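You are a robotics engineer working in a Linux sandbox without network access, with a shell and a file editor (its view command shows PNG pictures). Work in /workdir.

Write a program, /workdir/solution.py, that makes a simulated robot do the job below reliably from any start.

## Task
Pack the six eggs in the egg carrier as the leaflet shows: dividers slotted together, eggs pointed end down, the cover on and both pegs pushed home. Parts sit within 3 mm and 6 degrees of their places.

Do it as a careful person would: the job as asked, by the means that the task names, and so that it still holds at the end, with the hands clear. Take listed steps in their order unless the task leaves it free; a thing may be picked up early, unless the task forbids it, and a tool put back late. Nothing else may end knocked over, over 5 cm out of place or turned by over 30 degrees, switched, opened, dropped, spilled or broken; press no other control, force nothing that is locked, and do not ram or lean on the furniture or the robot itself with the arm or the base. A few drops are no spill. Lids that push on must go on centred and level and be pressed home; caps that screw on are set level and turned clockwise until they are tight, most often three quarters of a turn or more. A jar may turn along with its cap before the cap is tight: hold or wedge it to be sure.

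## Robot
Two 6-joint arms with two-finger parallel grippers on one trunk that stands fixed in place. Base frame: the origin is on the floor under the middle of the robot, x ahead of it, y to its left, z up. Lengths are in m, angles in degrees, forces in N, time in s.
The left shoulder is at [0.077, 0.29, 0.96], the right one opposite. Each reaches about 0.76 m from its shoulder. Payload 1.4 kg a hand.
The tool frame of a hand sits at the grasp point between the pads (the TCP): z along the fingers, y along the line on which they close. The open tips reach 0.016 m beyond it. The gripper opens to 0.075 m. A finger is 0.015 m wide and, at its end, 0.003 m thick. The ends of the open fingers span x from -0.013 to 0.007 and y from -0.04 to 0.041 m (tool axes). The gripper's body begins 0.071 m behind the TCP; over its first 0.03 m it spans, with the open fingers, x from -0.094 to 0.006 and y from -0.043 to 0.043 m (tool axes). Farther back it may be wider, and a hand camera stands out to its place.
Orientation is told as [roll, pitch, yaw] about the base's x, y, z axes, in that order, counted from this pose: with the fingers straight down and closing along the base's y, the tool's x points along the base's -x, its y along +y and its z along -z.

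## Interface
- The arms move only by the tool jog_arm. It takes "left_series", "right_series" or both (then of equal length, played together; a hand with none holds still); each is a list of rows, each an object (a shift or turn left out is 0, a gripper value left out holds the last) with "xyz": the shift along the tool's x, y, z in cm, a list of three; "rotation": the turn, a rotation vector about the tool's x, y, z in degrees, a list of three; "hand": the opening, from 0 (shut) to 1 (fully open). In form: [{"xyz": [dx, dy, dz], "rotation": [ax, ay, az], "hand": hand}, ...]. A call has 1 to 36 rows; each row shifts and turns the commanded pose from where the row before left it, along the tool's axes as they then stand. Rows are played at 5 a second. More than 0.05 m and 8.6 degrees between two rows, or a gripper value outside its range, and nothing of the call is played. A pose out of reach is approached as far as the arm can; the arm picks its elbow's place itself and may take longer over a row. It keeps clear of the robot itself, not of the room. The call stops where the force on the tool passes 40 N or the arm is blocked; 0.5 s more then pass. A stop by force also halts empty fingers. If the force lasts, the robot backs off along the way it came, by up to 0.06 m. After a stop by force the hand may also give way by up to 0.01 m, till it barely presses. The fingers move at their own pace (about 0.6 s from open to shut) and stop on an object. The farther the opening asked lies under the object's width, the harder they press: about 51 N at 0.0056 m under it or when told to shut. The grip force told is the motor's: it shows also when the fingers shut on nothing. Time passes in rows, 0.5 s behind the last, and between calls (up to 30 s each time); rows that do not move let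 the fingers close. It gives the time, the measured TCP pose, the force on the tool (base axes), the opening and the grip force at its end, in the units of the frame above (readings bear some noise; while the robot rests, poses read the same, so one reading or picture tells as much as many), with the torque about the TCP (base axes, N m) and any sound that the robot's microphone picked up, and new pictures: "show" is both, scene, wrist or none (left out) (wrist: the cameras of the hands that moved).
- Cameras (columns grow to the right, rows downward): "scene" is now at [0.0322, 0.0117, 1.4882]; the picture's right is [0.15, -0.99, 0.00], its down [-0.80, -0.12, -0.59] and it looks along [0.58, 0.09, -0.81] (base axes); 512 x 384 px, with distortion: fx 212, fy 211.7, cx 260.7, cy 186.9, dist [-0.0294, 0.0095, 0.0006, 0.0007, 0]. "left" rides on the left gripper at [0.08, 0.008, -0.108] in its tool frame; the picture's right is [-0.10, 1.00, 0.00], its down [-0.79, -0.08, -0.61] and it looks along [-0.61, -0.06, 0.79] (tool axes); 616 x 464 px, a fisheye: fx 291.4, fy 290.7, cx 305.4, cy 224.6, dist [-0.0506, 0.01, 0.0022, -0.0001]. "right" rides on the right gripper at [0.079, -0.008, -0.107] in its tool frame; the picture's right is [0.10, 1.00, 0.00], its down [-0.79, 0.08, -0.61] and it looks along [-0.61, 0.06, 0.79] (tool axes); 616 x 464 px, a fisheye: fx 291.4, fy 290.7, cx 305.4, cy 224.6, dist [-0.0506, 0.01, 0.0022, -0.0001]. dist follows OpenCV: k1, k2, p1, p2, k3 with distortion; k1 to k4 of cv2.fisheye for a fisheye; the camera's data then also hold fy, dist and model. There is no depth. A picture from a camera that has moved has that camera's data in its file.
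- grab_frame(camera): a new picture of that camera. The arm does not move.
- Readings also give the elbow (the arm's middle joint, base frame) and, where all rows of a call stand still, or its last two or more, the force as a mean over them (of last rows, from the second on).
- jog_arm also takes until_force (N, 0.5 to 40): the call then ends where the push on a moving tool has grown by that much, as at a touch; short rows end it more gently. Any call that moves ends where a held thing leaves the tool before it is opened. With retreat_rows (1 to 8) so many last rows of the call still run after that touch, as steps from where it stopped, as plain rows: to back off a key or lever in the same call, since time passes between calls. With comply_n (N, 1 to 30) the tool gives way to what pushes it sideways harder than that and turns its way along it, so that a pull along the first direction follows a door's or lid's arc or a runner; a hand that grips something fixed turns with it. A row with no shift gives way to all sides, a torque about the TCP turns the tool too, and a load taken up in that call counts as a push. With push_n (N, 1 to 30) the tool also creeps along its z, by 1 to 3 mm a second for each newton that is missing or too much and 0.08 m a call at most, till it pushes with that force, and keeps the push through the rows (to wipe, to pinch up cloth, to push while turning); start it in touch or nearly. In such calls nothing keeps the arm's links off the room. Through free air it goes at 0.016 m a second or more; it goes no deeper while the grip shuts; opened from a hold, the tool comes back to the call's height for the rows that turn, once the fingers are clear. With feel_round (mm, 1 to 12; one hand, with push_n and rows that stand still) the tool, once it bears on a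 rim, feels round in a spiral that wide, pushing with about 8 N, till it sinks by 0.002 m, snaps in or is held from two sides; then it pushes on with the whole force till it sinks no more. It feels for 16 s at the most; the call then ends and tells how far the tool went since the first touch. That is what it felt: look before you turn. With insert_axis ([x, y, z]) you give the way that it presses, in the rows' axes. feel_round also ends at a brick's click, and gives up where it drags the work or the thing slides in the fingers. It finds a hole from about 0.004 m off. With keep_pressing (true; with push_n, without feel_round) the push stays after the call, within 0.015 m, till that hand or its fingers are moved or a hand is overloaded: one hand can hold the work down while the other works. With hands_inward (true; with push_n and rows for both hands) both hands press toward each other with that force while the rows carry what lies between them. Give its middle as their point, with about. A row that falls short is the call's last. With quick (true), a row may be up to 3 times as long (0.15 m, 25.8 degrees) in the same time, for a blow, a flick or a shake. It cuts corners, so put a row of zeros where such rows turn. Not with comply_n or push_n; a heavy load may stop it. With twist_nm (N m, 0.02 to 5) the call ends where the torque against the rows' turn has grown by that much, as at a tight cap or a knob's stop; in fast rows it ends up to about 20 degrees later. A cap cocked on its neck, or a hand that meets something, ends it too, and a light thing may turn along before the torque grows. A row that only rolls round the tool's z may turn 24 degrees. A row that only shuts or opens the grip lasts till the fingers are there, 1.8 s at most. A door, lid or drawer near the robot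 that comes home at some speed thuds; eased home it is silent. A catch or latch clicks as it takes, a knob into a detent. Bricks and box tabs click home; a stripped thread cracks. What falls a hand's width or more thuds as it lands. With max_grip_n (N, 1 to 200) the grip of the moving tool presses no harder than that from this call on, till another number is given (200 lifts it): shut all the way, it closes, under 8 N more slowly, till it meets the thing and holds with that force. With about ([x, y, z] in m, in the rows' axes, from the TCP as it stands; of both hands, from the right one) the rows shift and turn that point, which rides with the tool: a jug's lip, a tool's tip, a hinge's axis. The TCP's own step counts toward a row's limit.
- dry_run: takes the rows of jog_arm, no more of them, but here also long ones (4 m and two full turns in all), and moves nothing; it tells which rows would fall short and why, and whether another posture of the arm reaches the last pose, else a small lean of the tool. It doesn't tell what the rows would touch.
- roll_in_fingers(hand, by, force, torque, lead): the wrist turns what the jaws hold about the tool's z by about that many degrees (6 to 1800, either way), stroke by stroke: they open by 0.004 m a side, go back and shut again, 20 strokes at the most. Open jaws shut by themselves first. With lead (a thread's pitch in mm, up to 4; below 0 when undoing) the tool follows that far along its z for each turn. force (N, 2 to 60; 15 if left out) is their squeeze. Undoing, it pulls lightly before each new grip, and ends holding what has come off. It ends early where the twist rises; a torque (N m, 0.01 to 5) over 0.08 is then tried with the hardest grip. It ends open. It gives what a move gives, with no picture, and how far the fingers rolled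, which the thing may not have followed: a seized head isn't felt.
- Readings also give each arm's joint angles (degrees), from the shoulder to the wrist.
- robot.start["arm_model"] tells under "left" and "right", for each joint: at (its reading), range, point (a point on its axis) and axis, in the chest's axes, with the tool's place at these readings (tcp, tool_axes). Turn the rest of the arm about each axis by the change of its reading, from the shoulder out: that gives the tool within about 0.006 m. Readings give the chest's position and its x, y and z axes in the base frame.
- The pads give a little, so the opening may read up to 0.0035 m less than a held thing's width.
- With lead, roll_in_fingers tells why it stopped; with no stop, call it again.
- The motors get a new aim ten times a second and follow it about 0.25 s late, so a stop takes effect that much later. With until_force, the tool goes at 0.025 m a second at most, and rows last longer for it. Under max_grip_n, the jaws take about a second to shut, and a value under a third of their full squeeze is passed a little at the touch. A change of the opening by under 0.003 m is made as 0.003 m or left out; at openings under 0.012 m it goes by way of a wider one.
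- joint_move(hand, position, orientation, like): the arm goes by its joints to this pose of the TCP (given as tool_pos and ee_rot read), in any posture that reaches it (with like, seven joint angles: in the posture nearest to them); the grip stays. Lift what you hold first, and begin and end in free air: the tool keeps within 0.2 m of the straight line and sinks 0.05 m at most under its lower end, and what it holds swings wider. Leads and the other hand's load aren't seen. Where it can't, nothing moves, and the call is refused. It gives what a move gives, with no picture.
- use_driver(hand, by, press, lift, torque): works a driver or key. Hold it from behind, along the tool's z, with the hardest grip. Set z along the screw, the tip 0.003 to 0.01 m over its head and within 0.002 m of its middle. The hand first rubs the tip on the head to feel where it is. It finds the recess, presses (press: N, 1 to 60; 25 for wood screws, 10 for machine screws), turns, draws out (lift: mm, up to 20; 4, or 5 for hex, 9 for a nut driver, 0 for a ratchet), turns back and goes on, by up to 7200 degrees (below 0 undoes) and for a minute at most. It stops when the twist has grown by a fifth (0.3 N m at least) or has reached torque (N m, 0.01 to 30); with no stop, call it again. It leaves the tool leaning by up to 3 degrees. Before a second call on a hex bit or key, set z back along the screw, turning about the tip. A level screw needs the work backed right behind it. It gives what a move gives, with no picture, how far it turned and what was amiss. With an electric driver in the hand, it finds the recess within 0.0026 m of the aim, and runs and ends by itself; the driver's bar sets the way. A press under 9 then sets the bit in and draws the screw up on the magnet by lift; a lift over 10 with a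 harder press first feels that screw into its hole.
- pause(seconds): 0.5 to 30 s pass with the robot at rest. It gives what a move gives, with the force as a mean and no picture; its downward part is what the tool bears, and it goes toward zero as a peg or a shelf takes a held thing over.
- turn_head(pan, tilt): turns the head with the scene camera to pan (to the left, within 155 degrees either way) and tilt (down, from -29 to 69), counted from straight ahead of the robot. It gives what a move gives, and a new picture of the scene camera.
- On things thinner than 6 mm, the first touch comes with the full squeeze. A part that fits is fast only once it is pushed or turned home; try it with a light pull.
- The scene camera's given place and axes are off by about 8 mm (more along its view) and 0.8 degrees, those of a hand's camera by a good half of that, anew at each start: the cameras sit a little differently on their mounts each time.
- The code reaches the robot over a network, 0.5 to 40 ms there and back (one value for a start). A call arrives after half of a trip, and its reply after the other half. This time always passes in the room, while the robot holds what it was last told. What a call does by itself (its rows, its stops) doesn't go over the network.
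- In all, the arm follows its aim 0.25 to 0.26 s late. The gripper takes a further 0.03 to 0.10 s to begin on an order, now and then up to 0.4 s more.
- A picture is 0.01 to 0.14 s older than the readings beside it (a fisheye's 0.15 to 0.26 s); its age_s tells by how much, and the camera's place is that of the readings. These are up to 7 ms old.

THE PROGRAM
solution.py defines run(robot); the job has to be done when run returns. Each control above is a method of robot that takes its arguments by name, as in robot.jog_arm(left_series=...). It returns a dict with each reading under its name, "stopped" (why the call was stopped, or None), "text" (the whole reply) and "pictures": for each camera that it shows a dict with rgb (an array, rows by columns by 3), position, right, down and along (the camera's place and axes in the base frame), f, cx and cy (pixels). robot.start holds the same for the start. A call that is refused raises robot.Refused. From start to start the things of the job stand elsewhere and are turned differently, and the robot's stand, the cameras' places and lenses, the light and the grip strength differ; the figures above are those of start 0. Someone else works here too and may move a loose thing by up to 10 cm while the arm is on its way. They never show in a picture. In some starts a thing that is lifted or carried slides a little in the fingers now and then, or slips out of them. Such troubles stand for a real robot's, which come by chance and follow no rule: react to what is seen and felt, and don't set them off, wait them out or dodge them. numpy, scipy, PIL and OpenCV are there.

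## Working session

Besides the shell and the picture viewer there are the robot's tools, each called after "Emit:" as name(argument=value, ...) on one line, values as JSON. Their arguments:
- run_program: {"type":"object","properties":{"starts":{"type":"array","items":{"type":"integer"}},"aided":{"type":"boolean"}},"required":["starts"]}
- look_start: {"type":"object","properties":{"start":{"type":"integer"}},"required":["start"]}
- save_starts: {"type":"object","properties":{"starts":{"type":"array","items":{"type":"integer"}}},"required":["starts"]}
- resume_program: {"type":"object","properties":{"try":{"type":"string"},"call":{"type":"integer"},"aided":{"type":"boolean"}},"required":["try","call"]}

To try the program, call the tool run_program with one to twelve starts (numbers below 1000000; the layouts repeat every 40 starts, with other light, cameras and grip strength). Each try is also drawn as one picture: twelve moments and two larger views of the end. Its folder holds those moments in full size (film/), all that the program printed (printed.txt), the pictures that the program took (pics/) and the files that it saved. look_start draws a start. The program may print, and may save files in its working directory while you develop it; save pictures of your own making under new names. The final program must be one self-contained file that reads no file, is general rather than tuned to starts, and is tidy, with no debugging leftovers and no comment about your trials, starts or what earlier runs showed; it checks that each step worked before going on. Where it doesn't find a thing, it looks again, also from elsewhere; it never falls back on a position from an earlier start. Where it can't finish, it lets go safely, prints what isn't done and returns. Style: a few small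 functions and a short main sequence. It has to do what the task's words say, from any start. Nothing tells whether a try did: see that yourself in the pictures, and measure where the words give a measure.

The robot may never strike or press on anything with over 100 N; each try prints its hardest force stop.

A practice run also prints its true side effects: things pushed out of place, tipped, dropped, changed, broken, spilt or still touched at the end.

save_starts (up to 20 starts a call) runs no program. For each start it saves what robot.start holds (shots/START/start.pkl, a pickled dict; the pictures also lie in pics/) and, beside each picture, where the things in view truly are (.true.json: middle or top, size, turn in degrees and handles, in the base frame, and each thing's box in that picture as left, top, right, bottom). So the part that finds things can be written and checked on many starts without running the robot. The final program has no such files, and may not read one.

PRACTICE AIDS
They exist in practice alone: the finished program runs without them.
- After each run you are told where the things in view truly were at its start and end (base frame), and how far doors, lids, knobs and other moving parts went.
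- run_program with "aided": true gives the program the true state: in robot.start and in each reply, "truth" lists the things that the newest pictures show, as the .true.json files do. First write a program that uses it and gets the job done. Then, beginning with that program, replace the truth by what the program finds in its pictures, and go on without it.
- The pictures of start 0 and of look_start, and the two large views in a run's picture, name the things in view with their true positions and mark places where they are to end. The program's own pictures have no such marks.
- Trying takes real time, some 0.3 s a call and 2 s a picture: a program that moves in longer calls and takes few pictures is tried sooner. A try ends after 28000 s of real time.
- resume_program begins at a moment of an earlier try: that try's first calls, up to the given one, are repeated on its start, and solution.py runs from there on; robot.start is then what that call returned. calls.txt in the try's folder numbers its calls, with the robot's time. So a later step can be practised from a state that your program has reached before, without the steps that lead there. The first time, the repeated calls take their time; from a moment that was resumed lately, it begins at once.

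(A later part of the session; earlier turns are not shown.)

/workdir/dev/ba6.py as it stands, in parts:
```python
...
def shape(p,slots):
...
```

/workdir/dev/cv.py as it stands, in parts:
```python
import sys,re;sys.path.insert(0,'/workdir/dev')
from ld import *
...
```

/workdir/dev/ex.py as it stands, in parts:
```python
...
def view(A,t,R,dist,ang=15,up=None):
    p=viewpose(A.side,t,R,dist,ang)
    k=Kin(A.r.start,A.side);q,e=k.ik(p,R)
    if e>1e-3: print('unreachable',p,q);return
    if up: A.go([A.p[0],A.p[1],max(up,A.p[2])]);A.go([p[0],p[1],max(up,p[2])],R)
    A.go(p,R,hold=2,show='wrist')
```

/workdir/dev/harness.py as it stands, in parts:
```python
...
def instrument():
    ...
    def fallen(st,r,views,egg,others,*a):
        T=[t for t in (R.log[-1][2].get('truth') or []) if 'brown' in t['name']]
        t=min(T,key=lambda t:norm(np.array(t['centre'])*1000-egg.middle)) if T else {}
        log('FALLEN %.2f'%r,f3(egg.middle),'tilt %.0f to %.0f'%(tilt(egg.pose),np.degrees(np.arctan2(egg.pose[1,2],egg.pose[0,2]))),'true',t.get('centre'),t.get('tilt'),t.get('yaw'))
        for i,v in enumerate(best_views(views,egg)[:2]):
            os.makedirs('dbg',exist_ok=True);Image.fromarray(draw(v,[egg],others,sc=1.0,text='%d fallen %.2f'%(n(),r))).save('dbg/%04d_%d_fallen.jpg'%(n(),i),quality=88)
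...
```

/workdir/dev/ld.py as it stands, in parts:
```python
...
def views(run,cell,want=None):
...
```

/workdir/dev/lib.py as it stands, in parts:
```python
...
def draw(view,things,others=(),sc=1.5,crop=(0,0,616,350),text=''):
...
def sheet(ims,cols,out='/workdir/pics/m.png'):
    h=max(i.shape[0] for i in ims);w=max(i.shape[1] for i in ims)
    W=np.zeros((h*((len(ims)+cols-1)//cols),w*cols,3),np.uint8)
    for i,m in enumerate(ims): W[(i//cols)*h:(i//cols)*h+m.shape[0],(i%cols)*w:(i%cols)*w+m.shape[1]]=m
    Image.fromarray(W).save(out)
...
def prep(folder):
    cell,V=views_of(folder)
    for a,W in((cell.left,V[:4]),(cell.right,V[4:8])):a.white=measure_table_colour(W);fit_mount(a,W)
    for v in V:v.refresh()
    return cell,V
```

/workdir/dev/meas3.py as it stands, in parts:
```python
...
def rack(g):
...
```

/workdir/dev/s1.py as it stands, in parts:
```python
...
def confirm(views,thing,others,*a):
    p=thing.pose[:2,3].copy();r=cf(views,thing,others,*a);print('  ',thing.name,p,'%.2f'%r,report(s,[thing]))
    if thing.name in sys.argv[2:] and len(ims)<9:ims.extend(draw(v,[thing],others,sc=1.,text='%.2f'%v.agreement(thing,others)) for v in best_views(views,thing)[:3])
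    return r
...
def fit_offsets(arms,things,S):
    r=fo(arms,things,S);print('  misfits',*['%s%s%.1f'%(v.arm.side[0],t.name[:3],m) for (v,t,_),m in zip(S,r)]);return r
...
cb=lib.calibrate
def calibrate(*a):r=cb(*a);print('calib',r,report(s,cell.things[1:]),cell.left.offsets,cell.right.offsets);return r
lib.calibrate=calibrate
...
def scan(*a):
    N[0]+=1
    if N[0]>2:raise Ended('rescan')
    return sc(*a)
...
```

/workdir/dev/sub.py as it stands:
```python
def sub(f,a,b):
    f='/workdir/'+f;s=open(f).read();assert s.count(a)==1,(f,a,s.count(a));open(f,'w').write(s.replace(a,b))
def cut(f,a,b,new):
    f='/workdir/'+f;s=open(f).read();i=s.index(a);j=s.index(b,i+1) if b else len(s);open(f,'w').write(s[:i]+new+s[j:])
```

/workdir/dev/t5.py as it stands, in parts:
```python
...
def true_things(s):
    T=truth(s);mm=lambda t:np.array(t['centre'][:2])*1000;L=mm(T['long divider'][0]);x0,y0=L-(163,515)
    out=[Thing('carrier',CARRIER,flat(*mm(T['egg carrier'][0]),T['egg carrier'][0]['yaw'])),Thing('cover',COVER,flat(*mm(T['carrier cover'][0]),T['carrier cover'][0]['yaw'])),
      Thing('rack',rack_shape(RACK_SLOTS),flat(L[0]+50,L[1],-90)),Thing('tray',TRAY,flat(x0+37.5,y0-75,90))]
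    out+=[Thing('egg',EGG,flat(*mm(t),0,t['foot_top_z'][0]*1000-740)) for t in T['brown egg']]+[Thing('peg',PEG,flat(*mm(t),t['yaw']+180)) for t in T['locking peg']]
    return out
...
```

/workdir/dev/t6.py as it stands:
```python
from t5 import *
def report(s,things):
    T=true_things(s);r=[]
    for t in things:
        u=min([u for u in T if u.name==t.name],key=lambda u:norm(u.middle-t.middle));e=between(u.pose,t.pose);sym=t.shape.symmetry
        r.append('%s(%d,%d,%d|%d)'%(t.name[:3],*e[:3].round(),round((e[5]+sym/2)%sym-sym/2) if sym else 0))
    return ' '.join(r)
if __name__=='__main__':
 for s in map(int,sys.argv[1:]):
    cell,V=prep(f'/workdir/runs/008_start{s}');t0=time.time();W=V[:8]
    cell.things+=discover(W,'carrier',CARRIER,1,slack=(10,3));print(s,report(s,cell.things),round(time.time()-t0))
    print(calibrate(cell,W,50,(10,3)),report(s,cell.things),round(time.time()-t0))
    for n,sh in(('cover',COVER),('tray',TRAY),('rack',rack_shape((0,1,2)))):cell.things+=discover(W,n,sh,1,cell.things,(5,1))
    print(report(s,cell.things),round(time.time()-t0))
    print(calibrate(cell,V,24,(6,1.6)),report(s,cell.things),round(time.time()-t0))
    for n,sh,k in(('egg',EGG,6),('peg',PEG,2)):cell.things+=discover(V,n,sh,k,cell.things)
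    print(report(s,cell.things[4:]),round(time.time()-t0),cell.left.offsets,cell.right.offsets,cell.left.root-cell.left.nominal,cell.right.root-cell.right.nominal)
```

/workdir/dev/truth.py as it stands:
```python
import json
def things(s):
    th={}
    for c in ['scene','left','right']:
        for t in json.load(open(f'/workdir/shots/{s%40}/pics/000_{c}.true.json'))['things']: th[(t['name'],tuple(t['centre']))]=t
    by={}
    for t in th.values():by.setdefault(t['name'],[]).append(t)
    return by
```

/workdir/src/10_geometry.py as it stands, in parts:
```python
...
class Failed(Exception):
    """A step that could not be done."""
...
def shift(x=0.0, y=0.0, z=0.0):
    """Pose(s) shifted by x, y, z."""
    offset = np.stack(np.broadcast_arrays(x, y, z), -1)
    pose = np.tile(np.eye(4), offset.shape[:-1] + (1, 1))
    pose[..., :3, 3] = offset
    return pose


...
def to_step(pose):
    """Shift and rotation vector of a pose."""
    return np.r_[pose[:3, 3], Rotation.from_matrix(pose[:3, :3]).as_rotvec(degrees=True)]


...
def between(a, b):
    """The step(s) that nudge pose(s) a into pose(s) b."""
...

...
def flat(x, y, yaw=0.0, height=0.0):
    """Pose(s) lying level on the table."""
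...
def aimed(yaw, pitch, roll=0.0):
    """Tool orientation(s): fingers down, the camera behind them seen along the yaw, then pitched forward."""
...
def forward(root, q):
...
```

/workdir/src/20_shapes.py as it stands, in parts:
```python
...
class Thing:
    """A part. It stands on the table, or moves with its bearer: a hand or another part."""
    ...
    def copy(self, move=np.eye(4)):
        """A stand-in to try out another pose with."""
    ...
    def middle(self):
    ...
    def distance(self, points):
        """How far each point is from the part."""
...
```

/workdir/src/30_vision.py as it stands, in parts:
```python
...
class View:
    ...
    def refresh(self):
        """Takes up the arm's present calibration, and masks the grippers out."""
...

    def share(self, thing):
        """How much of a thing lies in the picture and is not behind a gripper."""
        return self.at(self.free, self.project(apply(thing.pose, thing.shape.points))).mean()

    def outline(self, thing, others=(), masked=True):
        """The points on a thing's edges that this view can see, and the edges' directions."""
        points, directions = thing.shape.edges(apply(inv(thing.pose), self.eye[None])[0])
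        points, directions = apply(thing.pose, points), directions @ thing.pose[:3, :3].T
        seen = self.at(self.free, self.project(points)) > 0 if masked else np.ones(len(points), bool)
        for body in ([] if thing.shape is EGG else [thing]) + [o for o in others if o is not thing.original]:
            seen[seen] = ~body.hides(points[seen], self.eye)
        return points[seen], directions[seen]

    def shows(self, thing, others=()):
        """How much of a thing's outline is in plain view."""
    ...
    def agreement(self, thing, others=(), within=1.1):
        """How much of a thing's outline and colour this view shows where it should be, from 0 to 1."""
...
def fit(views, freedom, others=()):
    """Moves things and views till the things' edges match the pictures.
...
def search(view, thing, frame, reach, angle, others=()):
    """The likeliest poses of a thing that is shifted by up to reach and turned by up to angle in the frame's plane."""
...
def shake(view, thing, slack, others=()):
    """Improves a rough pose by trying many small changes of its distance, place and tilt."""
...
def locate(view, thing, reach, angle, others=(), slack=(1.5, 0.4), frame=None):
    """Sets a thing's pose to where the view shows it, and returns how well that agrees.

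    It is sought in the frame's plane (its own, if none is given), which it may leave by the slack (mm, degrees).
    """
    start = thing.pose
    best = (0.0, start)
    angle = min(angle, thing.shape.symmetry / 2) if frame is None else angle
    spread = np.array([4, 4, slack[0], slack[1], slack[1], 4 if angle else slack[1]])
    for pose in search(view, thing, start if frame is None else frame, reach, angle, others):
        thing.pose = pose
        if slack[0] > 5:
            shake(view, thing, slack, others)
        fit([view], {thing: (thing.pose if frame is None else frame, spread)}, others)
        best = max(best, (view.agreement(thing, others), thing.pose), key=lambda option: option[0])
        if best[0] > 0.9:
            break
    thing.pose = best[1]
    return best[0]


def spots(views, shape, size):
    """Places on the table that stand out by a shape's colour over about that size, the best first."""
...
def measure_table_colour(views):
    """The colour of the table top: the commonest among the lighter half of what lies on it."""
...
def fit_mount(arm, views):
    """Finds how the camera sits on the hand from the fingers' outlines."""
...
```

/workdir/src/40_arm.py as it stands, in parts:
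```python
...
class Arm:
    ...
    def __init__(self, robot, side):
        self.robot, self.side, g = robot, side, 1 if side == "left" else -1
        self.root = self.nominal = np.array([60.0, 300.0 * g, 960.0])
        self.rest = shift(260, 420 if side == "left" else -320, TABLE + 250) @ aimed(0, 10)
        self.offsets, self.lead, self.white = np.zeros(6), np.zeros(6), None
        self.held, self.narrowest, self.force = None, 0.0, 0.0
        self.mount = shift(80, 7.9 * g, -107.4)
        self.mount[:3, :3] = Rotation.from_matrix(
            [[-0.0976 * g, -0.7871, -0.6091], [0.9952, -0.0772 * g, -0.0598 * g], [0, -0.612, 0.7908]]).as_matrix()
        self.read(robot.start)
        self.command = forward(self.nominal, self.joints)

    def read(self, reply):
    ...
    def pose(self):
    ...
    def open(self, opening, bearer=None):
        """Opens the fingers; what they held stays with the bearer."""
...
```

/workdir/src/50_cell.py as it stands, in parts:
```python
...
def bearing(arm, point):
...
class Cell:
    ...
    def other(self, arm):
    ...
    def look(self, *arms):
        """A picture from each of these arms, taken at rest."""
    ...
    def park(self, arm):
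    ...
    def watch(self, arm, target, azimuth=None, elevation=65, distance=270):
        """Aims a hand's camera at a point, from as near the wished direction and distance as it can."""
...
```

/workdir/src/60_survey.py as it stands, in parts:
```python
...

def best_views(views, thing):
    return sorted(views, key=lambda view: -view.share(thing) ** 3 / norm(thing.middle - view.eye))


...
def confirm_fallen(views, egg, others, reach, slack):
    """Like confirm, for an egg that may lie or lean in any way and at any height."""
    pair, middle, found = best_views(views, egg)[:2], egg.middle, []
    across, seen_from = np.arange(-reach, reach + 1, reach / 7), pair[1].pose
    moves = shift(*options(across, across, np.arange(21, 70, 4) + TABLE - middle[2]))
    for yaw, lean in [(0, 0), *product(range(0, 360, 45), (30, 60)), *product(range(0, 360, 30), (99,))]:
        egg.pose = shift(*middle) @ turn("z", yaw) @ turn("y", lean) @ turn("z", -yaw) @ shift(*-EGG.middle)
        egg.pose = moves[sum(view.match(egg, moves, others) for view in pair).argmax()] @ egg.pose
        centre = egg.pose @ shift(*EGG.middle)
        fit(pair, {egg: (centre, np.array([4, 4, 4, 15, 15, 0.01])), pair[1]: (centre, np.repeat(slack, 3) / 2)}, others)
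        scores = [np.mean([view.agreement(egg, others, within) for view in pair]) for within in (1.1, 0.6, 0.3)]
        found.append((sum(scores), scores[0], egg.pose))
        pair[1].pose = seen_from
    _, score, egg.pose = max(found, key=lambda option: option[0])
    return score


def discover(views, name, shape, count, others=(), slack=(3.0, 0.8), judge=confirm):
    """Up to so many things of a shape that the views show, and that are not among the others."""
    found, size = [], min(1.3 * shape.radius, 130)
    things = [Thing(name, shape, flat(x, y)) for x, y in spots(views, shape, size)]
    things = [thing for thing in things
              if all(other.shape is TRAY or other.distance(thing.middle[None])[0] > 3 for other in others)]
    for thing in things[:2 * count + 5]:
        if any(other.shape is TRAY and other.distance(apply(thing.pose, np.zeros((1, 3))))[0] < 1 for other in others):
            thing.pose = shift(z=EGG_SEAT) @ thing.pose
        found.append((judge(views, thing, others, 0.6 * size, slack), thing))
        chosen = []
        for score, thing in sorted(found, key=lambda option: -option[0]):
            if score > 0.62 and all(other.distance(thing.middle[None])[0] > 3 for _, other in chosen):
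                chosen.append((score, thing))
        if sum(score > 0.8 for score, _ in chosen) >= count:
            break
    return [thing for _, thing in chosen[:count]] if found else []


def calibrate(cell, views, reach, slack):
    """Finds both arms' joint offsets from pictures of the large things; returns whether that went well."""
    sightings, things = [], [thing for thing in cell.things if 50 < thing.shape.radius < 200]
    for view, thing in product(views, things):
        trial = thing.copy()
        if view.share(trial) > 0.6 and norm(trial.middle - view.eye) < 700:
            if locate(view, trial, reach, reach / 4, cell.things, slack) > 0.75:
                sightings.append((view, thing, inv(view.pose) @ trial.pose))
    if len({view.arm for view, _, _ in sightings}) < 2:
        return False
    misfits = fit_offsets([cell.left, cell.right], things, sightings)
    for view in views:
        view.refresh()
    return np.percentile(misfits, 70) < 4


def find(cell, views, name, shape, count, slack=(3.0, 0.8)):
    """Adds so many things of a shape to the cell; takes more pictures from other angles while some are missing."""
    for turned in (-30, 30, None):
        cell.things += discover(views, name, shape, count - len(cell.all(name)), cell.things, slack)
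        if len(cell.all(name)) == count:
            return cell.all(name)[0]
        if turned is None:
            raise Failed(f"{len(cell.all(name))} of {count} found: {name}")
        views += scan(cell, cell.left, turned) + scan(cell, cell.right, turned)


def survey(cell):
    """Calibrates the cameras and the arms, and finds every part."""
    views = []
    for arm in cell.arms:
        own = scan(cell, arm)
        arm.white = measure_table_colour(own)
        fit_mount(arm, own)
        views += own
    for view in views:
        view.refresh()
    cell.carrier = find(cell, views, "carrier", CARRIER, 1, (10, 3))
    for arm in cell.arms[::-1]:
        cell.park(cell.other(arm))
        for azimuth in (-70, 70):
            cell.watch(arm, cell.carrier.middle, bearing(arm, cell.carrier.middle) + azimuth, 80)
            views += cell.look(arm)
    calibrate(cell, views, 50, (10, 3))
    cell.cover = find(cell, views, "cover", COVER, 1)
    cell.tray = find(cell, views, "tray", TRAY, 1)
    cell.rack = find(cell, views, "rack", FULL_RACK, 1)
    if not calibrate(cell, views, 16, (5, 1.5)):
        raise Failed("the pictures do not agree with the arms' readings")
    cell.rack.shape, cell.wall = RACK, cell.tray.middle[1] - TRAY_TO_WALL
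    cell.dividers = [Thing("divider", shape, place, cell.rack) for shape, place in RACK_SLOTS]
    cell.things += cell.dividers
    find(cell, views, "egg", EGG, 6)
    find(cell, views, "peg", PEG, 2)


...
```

View /workdir/pics/m1.png

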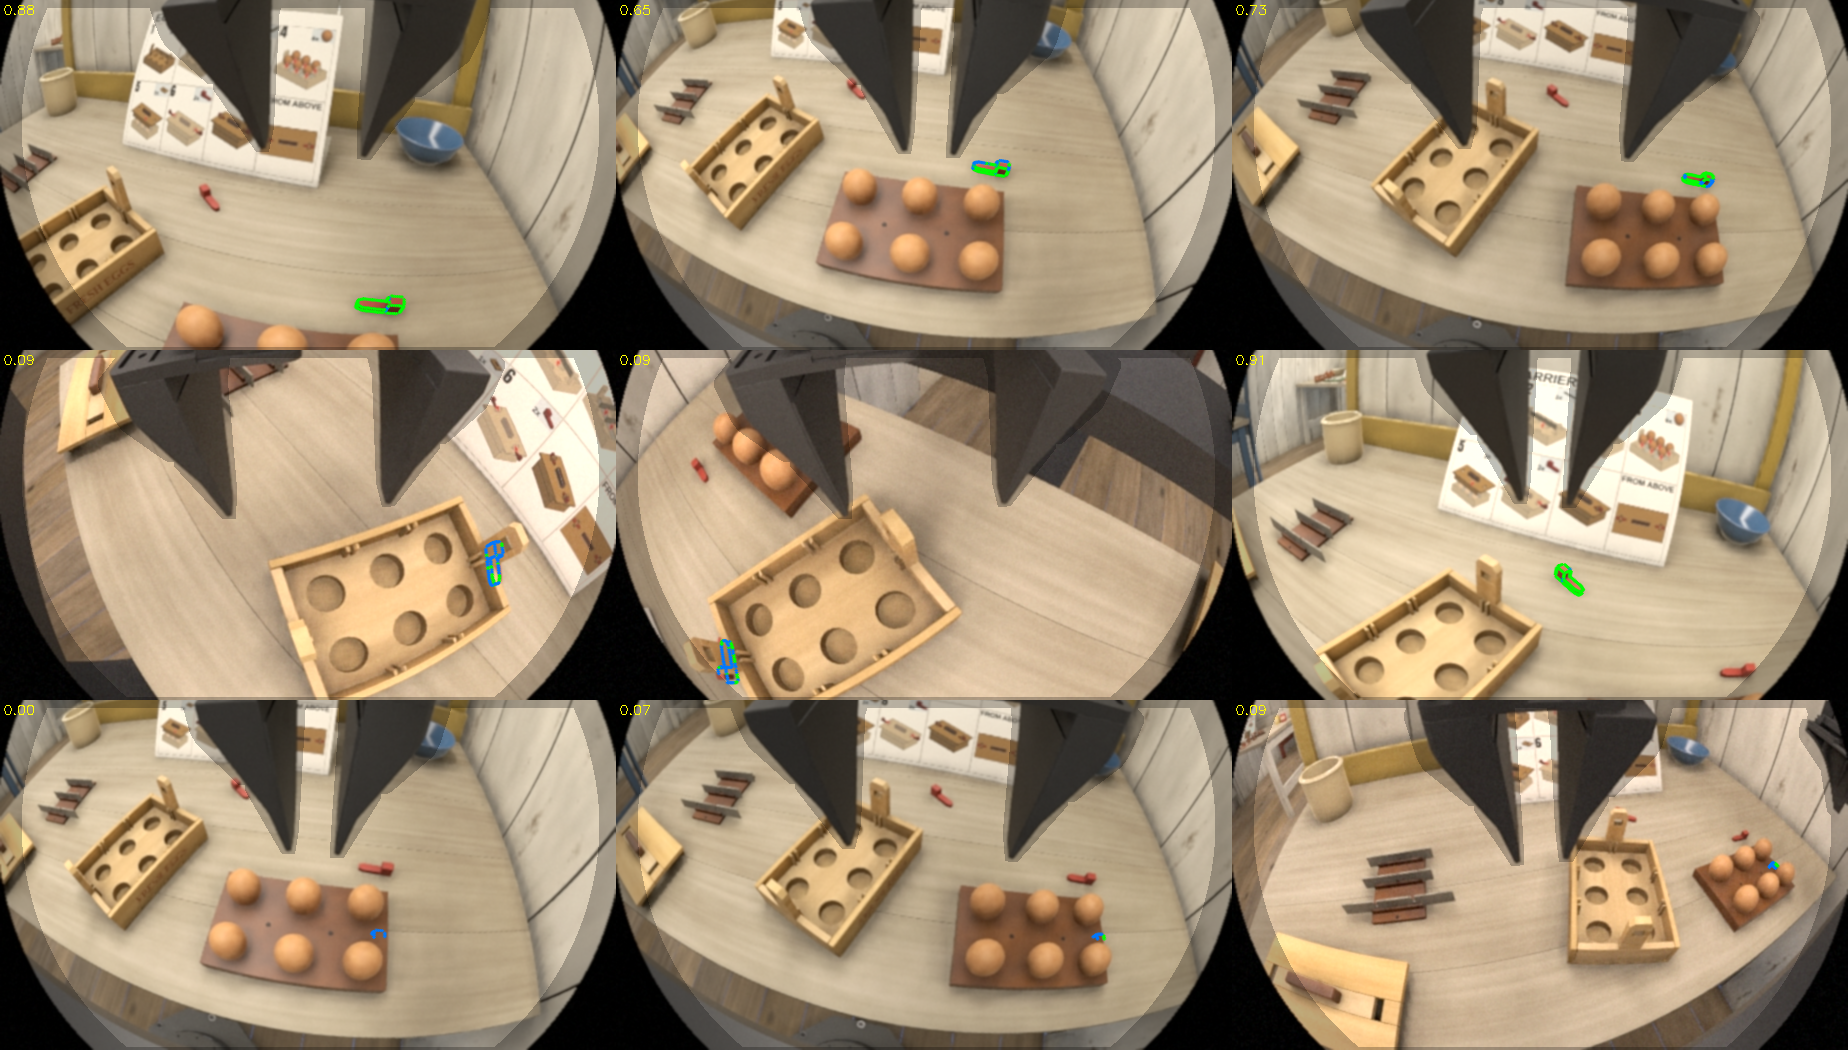

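View /workdir/pics/m.png

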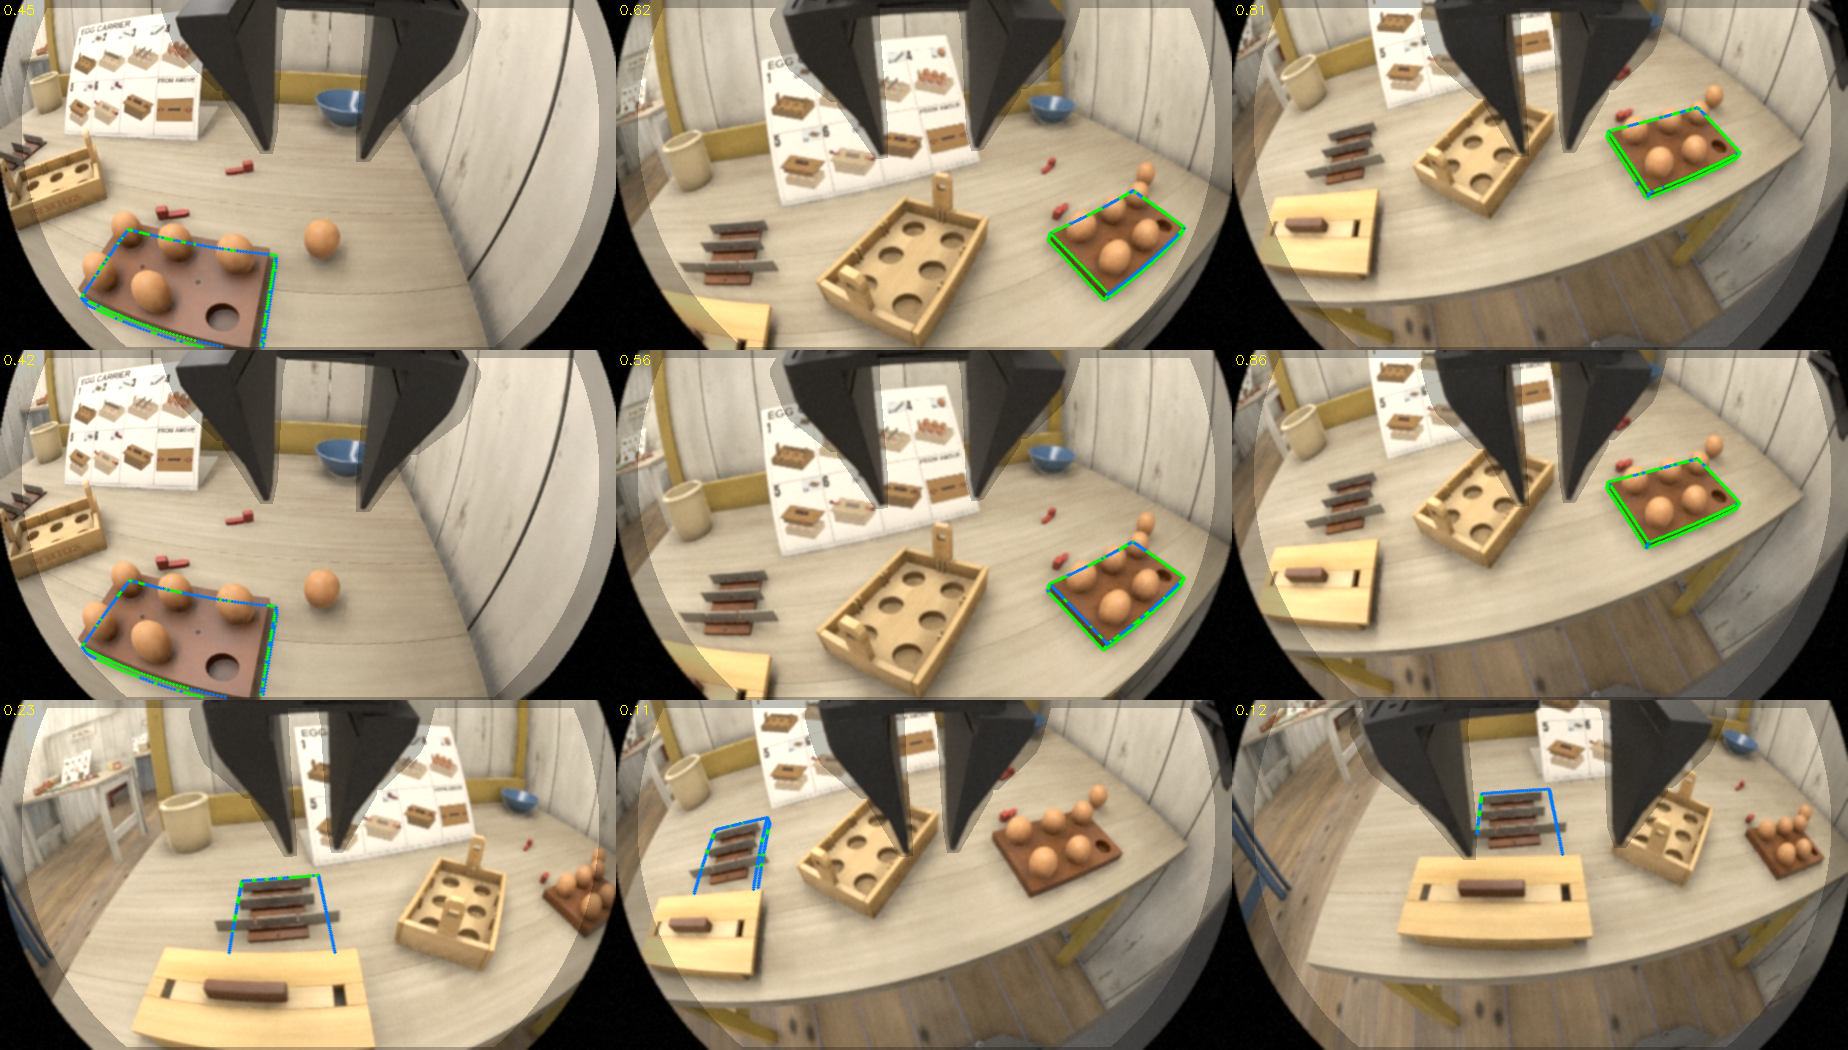

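```bash
cd /workdir; cat > dev/s4.py <<'E'
"""s4.py RUN: the carrier as each view of the first survey sees it"""
from lib import *
import lib
from t6 import report,true_things
run=sys.argv[1];s=int(run.split('start')[1])%40
cell,V=prep('/workdir/runs/'+run);V=V[:12]
for a in cell.arms:print(a.side,a.white,to_step(inv(Arm(cell.robot,a.side).mount)@a.mount))
T=[t for t in true_things(s) if t.name==sys.argv[2]][0];ims=[]
for v in V:
    t=T.copy();sh=v.share(t);r=locate(v,t,50,12,[],(10,3));print(v.n,v.arm.side,'%.2f %.2f'%(sh,r),between(T.pose,t.pose))
    ims.append(draw(v,[t],[],sc=1.,text='%d %.2f'%(v.n,r)))
sheet(ims[3:],3)
E
python3 dev/s4.py 046_start29 carrier
```

```text
left [168.67 150.79 115.69] [ 1.08 -2.81 -3.13  0.14  0.09 -0.15]
right [158.27 141.67 114.94] [ 2.37 -1.71  0.29 -0.    0.15 -0.1 ]
4 left 0.76 0.93 [ 5.19 10.86 -8.51  0.54  0.85  1.26]
7 left 1.00 0.89 [ 8.14  5.29 -3.3   0.1   0.32  1.29]
10 left 0.99 0.92 [ 2.8   0.03  1.04 -0.47 -0.2   1.58]
13 left 0.80 0.90 [ 2.41  4.39  0.56  0.07 -0.59  1.44]
17 right 0.65 0.68 [12.49 69.38  3.46 -7.65  9.39  3.54]
20 right 1.00 0.66 [31.3  50.18 15.19 -4.19 -1.6  -3.22]
23 right 0.65 0.64 [ 54.78  61.24 -23.75  -3.61  -0.64   6.14]
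26 right 1.00 0.77 [ 5.01  3.82 20.36 -7.26  3.37  5.09]
29 right 1.00 0.49 [13.46 63.04  9.3   1.56  0.66  2.41]
32 right 1.00 0.56 [32.71 50.41  4.49  1.71  0.62  3.78]
36 left 1.00 0.97 [ 3.92  1.5   1.38  0.21 -1.26  1.12]
40 left 0.89 0.98 [ 3.6   2.3  -3.    0.66  0.17  1.4 ]
```

View /workdir/pics/m.png

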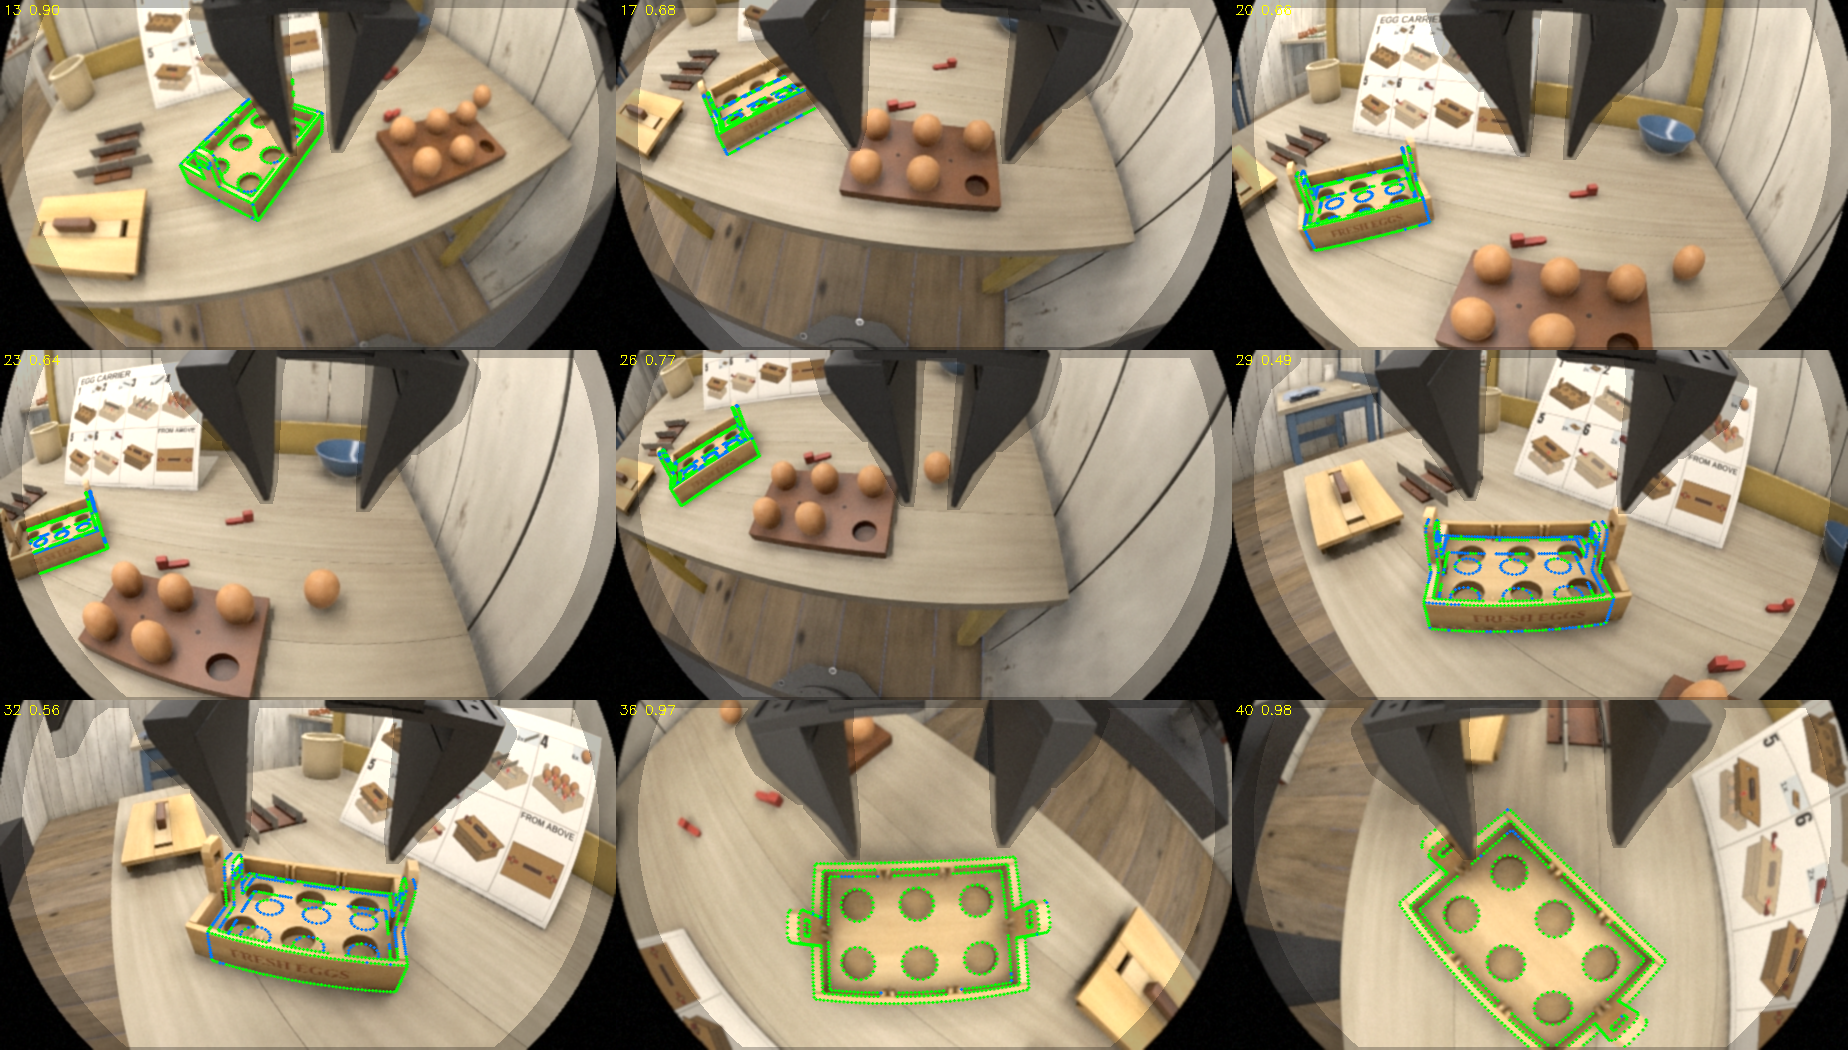

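```bash
cd /workdir; cp -r src dev/src_046; python3 - <<'E'
import sys;sys.path.insert(0,'/workdir/dev')
from sub import *
sub('src/30_vision.py','''    for pose in search(view, thing, start if frame is None else frame, reach, angle, others):
        thing.pose = pose
        if slack[0] > 5:
            shake(view, thing, slack, others)
        fit([view], {thing: (thing.pose if frame is None else frame, spread)}, others)
        best = max(best, (view.agreement(thing, others), thing.pose), key=lambda option: option[0])
        if best[0] > 0.9:
            break
    thing.pose = best[1]
''','''    for rise in (0, -2, 2, -4, 4) if slack[0] > 5 else (0,):
        thing.pose = shift(z=rise * slack[0]) @ start
        for thing.pose in search(view, thing, thing.pose if frame is None else frame, reach, angle, others):
            if slack[0] > 5:
                shake(view, thing, slack, others)
            fit([view], {thing: (thing.pose if frame is None else frame, spread)}, others)
            best = max(best, (view.agreement(thing, others), thing.pose), key=lambda option: option[0])
            if best[0] > 0.9:
                break
        if best[0] > 0.85:
            break
    thing.pose = best[1]
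''')
E
time python3 dev/s4.py 046_start29 carrier
```

```text
left [168.67 150.79 115.69] [ 1.08 -2.81 -3.13  0.14  0.09 -0.15]
right [158.27 141.67 114.94] [ 2.37 -1.71  0.29 -0.    0.15 -0.1 ]
4 left 0.76 0.93 [ 5.19 10.86 -8.51  0.54  0.85  1.26]
7 left 1.00 0.89 [ 8.14  5.29 -3.3   0.1   0.32  1.29]
10 left 0.99 0.92 [ 2.8   0.03  1.04 -0.47 -0.2   1.58]
13 left 0.80 0.90 [ 2.41  4.39  0.56  0.07 -0.59  1.44]
17 right 0.65 0.78 [24.26 75.36 16.9  -2.02 -0.06 -0.16]
20 right 1.00 0.66 [ 1.17 22.23 37.49 -3.32  2.26  2.17]
23 right 0.65 0.86 [ 6.75 -6.14 29.37 -0.42 -6.04  1.45]
26 right 1.00 0.88 [11.19  7.4  31.21  0.56 -6.27  2.16]
29 right 1.00 0.96 [ 7.74 43.84 39.48  5.84 -4.98  1.65]
32 right 1.00 0.96 [13.95 38.11 38.5   5.67 -5.82  1.56]
36 left 1.00 0.97 [ 3.92  1.5   1.38  0.21 -1.26  1.12]
40 left 0.89 0.98 [ 3.6   2.3  -3.    0.66  0.17  1.4 ]
real	0m29.432s
user	0m29.194s
sys	0m0.414s
```

```bash
cd /workdir; python3 - <<'E'
import sys;sys.path.insert(0,'/workdir/dev')
from sub import *
sub('src/30_vision.py','(0, -2, 2, -4, 4) if','(0, 2, -2, 4, -4, 6, -6) if')
sub('src/30_vision.py','''    It is sought in the frame's plane (its own, if none is given), which it may leave by the slack (mm, degrees).
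''','''    It is sought in the frame's plane (its own, if none is given), which it may leave by the slack (mm, degrees).
    A large slack is for a camera that is not yet calibrated; then other heights are tried too.
''')
sub('src/40_arm.py','''        self.root = self.nominal = np.array([60.0, 300.0 * g, 960.0])
        self.rest = shift(260, 420 if side == "left" else -320, TABLE + 250) @ aimed(0, 10)
        self.offsets, self.lead, self.white = np.zeros(6), np.zeros(6), None
        self.held, self.narrowest, self.force = None, 0.0, 0.0
        self.mount = shift(80, 7.9 * g, -107.4)
        self.mount[:3, :3] = Rotation.from_matrix(
            [[-0.0976 * g, -0.7871, -0.6091], [0.9952, -0.0772 * g, -0.0598 * g], [0, -0.612, 0.7908]]).as_matrix()
        self.read(robot.start)
        self.command = forward(self.nominal, self.joints)
''','''        self.nominal = np.array([60.0, 300.0 if side == "left" else -300.0, 960.0])
        self.rest = shift(260, 420 if side == "left" else -320, TABLE + 250) @ aimed(0, 10)
        self.held, self.narrowest, self.force = None, 0.0, 0.0
        self.forget_calibration()
        self.read(robot.start)
        self.command, self.lead = forward(self.nominal, self.joints), np.zeros(6)

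    def forget_calibration(self):
        g = np.sign(self.nominal[1])
        self.root, self.offsets, self.mount, self.white = self.nominal, np.zeros(6), shift(80, 7.9 * g, -107.4), None
        self.mount[:3, :3] = Rotation.from_matrix(
            [[-0.0976 * g, -0.7871, -0.6091], [0.9952, -0.0772 * g, -0.0598 * g], [0, -0.612, 0.7908]]).as_matrix()
''')
sub('src/40_arm.py','''self.robot, self.side, g = robot, side, 1 if side == "left" else -1''','''self.robot, self.side = robot, side''')
cut('src/60_survey.py','def calibrate(','def find(','''def calibrate(cell, views, reach, slack):
    """Finds both arms' joint offsets from pictures of the large things. The last four are near views of the carrier."""
    sightings, things = [], [thing for thing in cell.things if 50 < thing.shape.radius < 200]
    for view, thing in product(views, things):
        trial = thing.copy()
        if view.share(trial) > 0.6 and norm(trial.middle - view.eye) < 700:
            if locate(view, trial, reach, reach / 5, cell.things, slack) > 0.8:
                sightings.append((view, thing, inv(view.pose) @ trial.pose))
    misfits = fit_offsets([cell.left, cell.right], things, sightings) if sightings else []
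    agreeing = [view for (view, thing, _), misfit in zip(sightings, misfits) if thing is cell.carrier and misfit < 4]
    if sum(view in agreeing for view in views[-4:]) < 3 or np.median(misfits) > 3:
        raise Failed("the pictures do not agree with each other")
    for view in views:
        view.refresh()


''')
cut('src/60_survey.py','def survey(','    cell.rack.shape, cell.wall','''def survey(cell):
    """Calibrates the cameras and the arms, and finds every part."""
    cell.things, views, near = [cell.deck], [], []
    for arm in cell.arms:
        arm.forget_calibration()
        own = scan(cell, arm)
        arm.white = measure_table_colour(own)
        fit_mount(arm, own)
        views += own
    for view in views:
        view.refresh()
    cell.carrier = find(cell, views, "carrier", CARRIER, 1, (10, 3))
    for arm in cell.arms[::-1]:
        cell.park(cell.other(arm))
        for azimuth in (-70, 70):
            cell.watch(arm, cell.carrier.middle, bearing(arm, cell.carrier.middle) + azimuth, 80)
            near += cell.look(arm)
    views += near
    calibrate(cell, views, near, 60, (10, 3))
    cell.cover = find(cell, views, "cover", COVER, 1)
    cell.tray = find(cell, views, "tray", TRAY, 1)
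    cell.rack = find(cell, views, "rack", FULL_RACK, 1)
    calibrate(cell, views, near, 16, (5, 1.5))
''')
sub('src/60_survey.py','''def calibrate(cell, views, reach, slack):
    """Finds both arms' joint offsets from pictures of the large things. The last four are near views of the carrier."""''','''def calibrate(cell, views, near, reach, slack):
    """Finds both arms' joint offsets from pictures of the large things. The near views have to agree on the carrier."""''')
sub('src/60_survey.py','for view in views[-4:]) < 3','for view in near) < len(near) - 1')
sub('src/60_survey.py','''def best_views(views, thing):
    return sorted(views, key=lambda view: -view.share(thing) ** 3 / norm(thing.middle - view.eye))
''','''def best_views(views, thing, others):
    return sorted(views, key=lambda view: -view.shows(thing, others) ** 3 / norm(thing.middle - view.eye))
''')
s=open('/workdir/src/60_survey.py').read().replace('best_views(views, thing)','best_views(views, thing, others)').replace('best_views(views, egg)','best_views(views, egg, others)').replace('view.share(trial) > 0.6','view.shows(trial, cell.things) > 0.6')
open('/workdir/src/60_survey.py','w').write(s)
cut('src/30_vision.py','    def share(','    def outline(','')
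cut('src/60_survey.py','def discover(','def calibrate(','''def apart(thing, others):
    """Whether a thing's middle lies outside all the others; it may stand in the tray."""
    return all(other.shape is TRAY or other.distance(thing.middle[None])[0] > 3 for other in others)


def discover(views, name, shape, count, others=(), slack=(3.0, 0.8), judge=confirm):
    """Up to so many things of a shape that the views show, and that are not among the others."""
    found, chosen, size = [], [], min(1.3 * shape.radius, 130)
    things = [Thing(name, shape, flat(x, y)) for x, y in spots(views, shape, size)]
    for thing in [thing for thing in things if apart(thing, others)][:2 * count + 5]:
        if any(other.shape is TRAY and other.distance(thing.pose[None, :3, 3])[0] < 1 for other in others):
            thing.pose = shift(z=EGG_SEAT) @ thing.pose
        found.append((judge(views, thing, others, 0.6 * size, slack), thing))
        chosen = []
        for score, thing in sorted(found, key=lambda option: -option[0]):
            if score > 0.62 and apart(thing, [*others, *(other for _, other in chosen)]):
                chosen.append((score, thing))
        if sum(score > 0.8 for score, _ in chosen) >= count:
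            break
    return [thing for _, thing in chosen[:count]]


''')
E
grep -n 'share(' src/*.py dev/harness.py; sed -i 's/best_views(views,egg)/best_views(views,egg,others)/' dev/harness.py; sed -i 's/best_views(views,thing)/best_views(views,thing,others)/' dev/s1.py; sed -i 's/v.share(t)/v.shows(t)/' dev/s4.py
(time python3 dev/s1.py 046_start29 | cut -c1-250) > /tmp/a 2>&1 & python3 dev/s1.py 046_start3 | cut -c1-250; wait; cat /tmp/a
```

```text
   carrier [376.  10.] 0.91 car(35,-1,21|-1)
  misfits lcar5.1 lcar29.0 lcar24.2 rcar29.5 rcar35.0 rcar22.7 rcar25.6 rcar28.7 lcar5.7 lcar20.6
the pictures do not agree with each other
   carrier [376. 535.] 0.00 car(-152,376,0|44)
   carrier [487. 199.] 0.91 car(8,5,-3|1)
  misfits lcar2.2 lcar1.3 lcar1.1 lcar1.3 rcar2.1 rcar2.6 rcar3.6 rcar2.2 rcar2.8 lcar1.1 lcar1.1
calib None car(1,1,0|0) [ 0.16  0.04  0.28  0.01 -0.92 -1.74] [ 0.18  1.94 -0.02  5.73 -0.79 -2.07]
   cover [505. 175.] 0.00 cov(86,-299,0|-85)
   cover [400. 559.] 0.94 cov(1,6,3|0)
   tray [589. 442.] 0.50 tra(171,645,2|-1)
   tray [ 430. -212.] 0.82 tra(2,0,-2|0)
   rack [613. 433.] 0.83 rac(5,2,-4|0)
  misfits lcar2.1 lcov1.7 lrac2.3 lcar1.2 lcov2.0 lrac2.2 lcar1.5 lcar1.5 ltra2.4 lrac2.7 rcar1.5 rtra3.4 rcar2.4 rcar3.5 rcar3.9 rcar1.8 rcov1.7 rrac2.1 rcar2.2 rcov1.5 lcar1.3 lcar1.6
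calib None car(1,1,0|-1) cov(3,5,0|0) tra(3,-4,0|0) rac(5,3,0|0) [-0.05  0.18  0.21 -0.12 -0.95 -1.71] [ 0.39  2.04 -0.43  6.08 -1.15 -2.35]
   egg [ 511. -320.] 0.90 egg(-1,-6,-3|0)
   egg [481. -68.] 0.87 egg(3,-3,-1|0)
   egg [ 481. -149.] 0.89 egg(2,-4,-1|0)
   egg [394. -71.] 0.88 egg(3,-2,-1|0)
   egg [ 484. -236.] 0.87 egg(-1,-6,-2|0)
   egg [ 394. -152.] 0.85 egg(0,-4,-2|0)
   peg [544. -95.] 0.86 peg(1,-3,-1|1)
   peg [ 685. -188.] 0.91 peg(0,1,-1|0)

real	1m33.570s
user	1m32.537s
sys	0m0.680s
```

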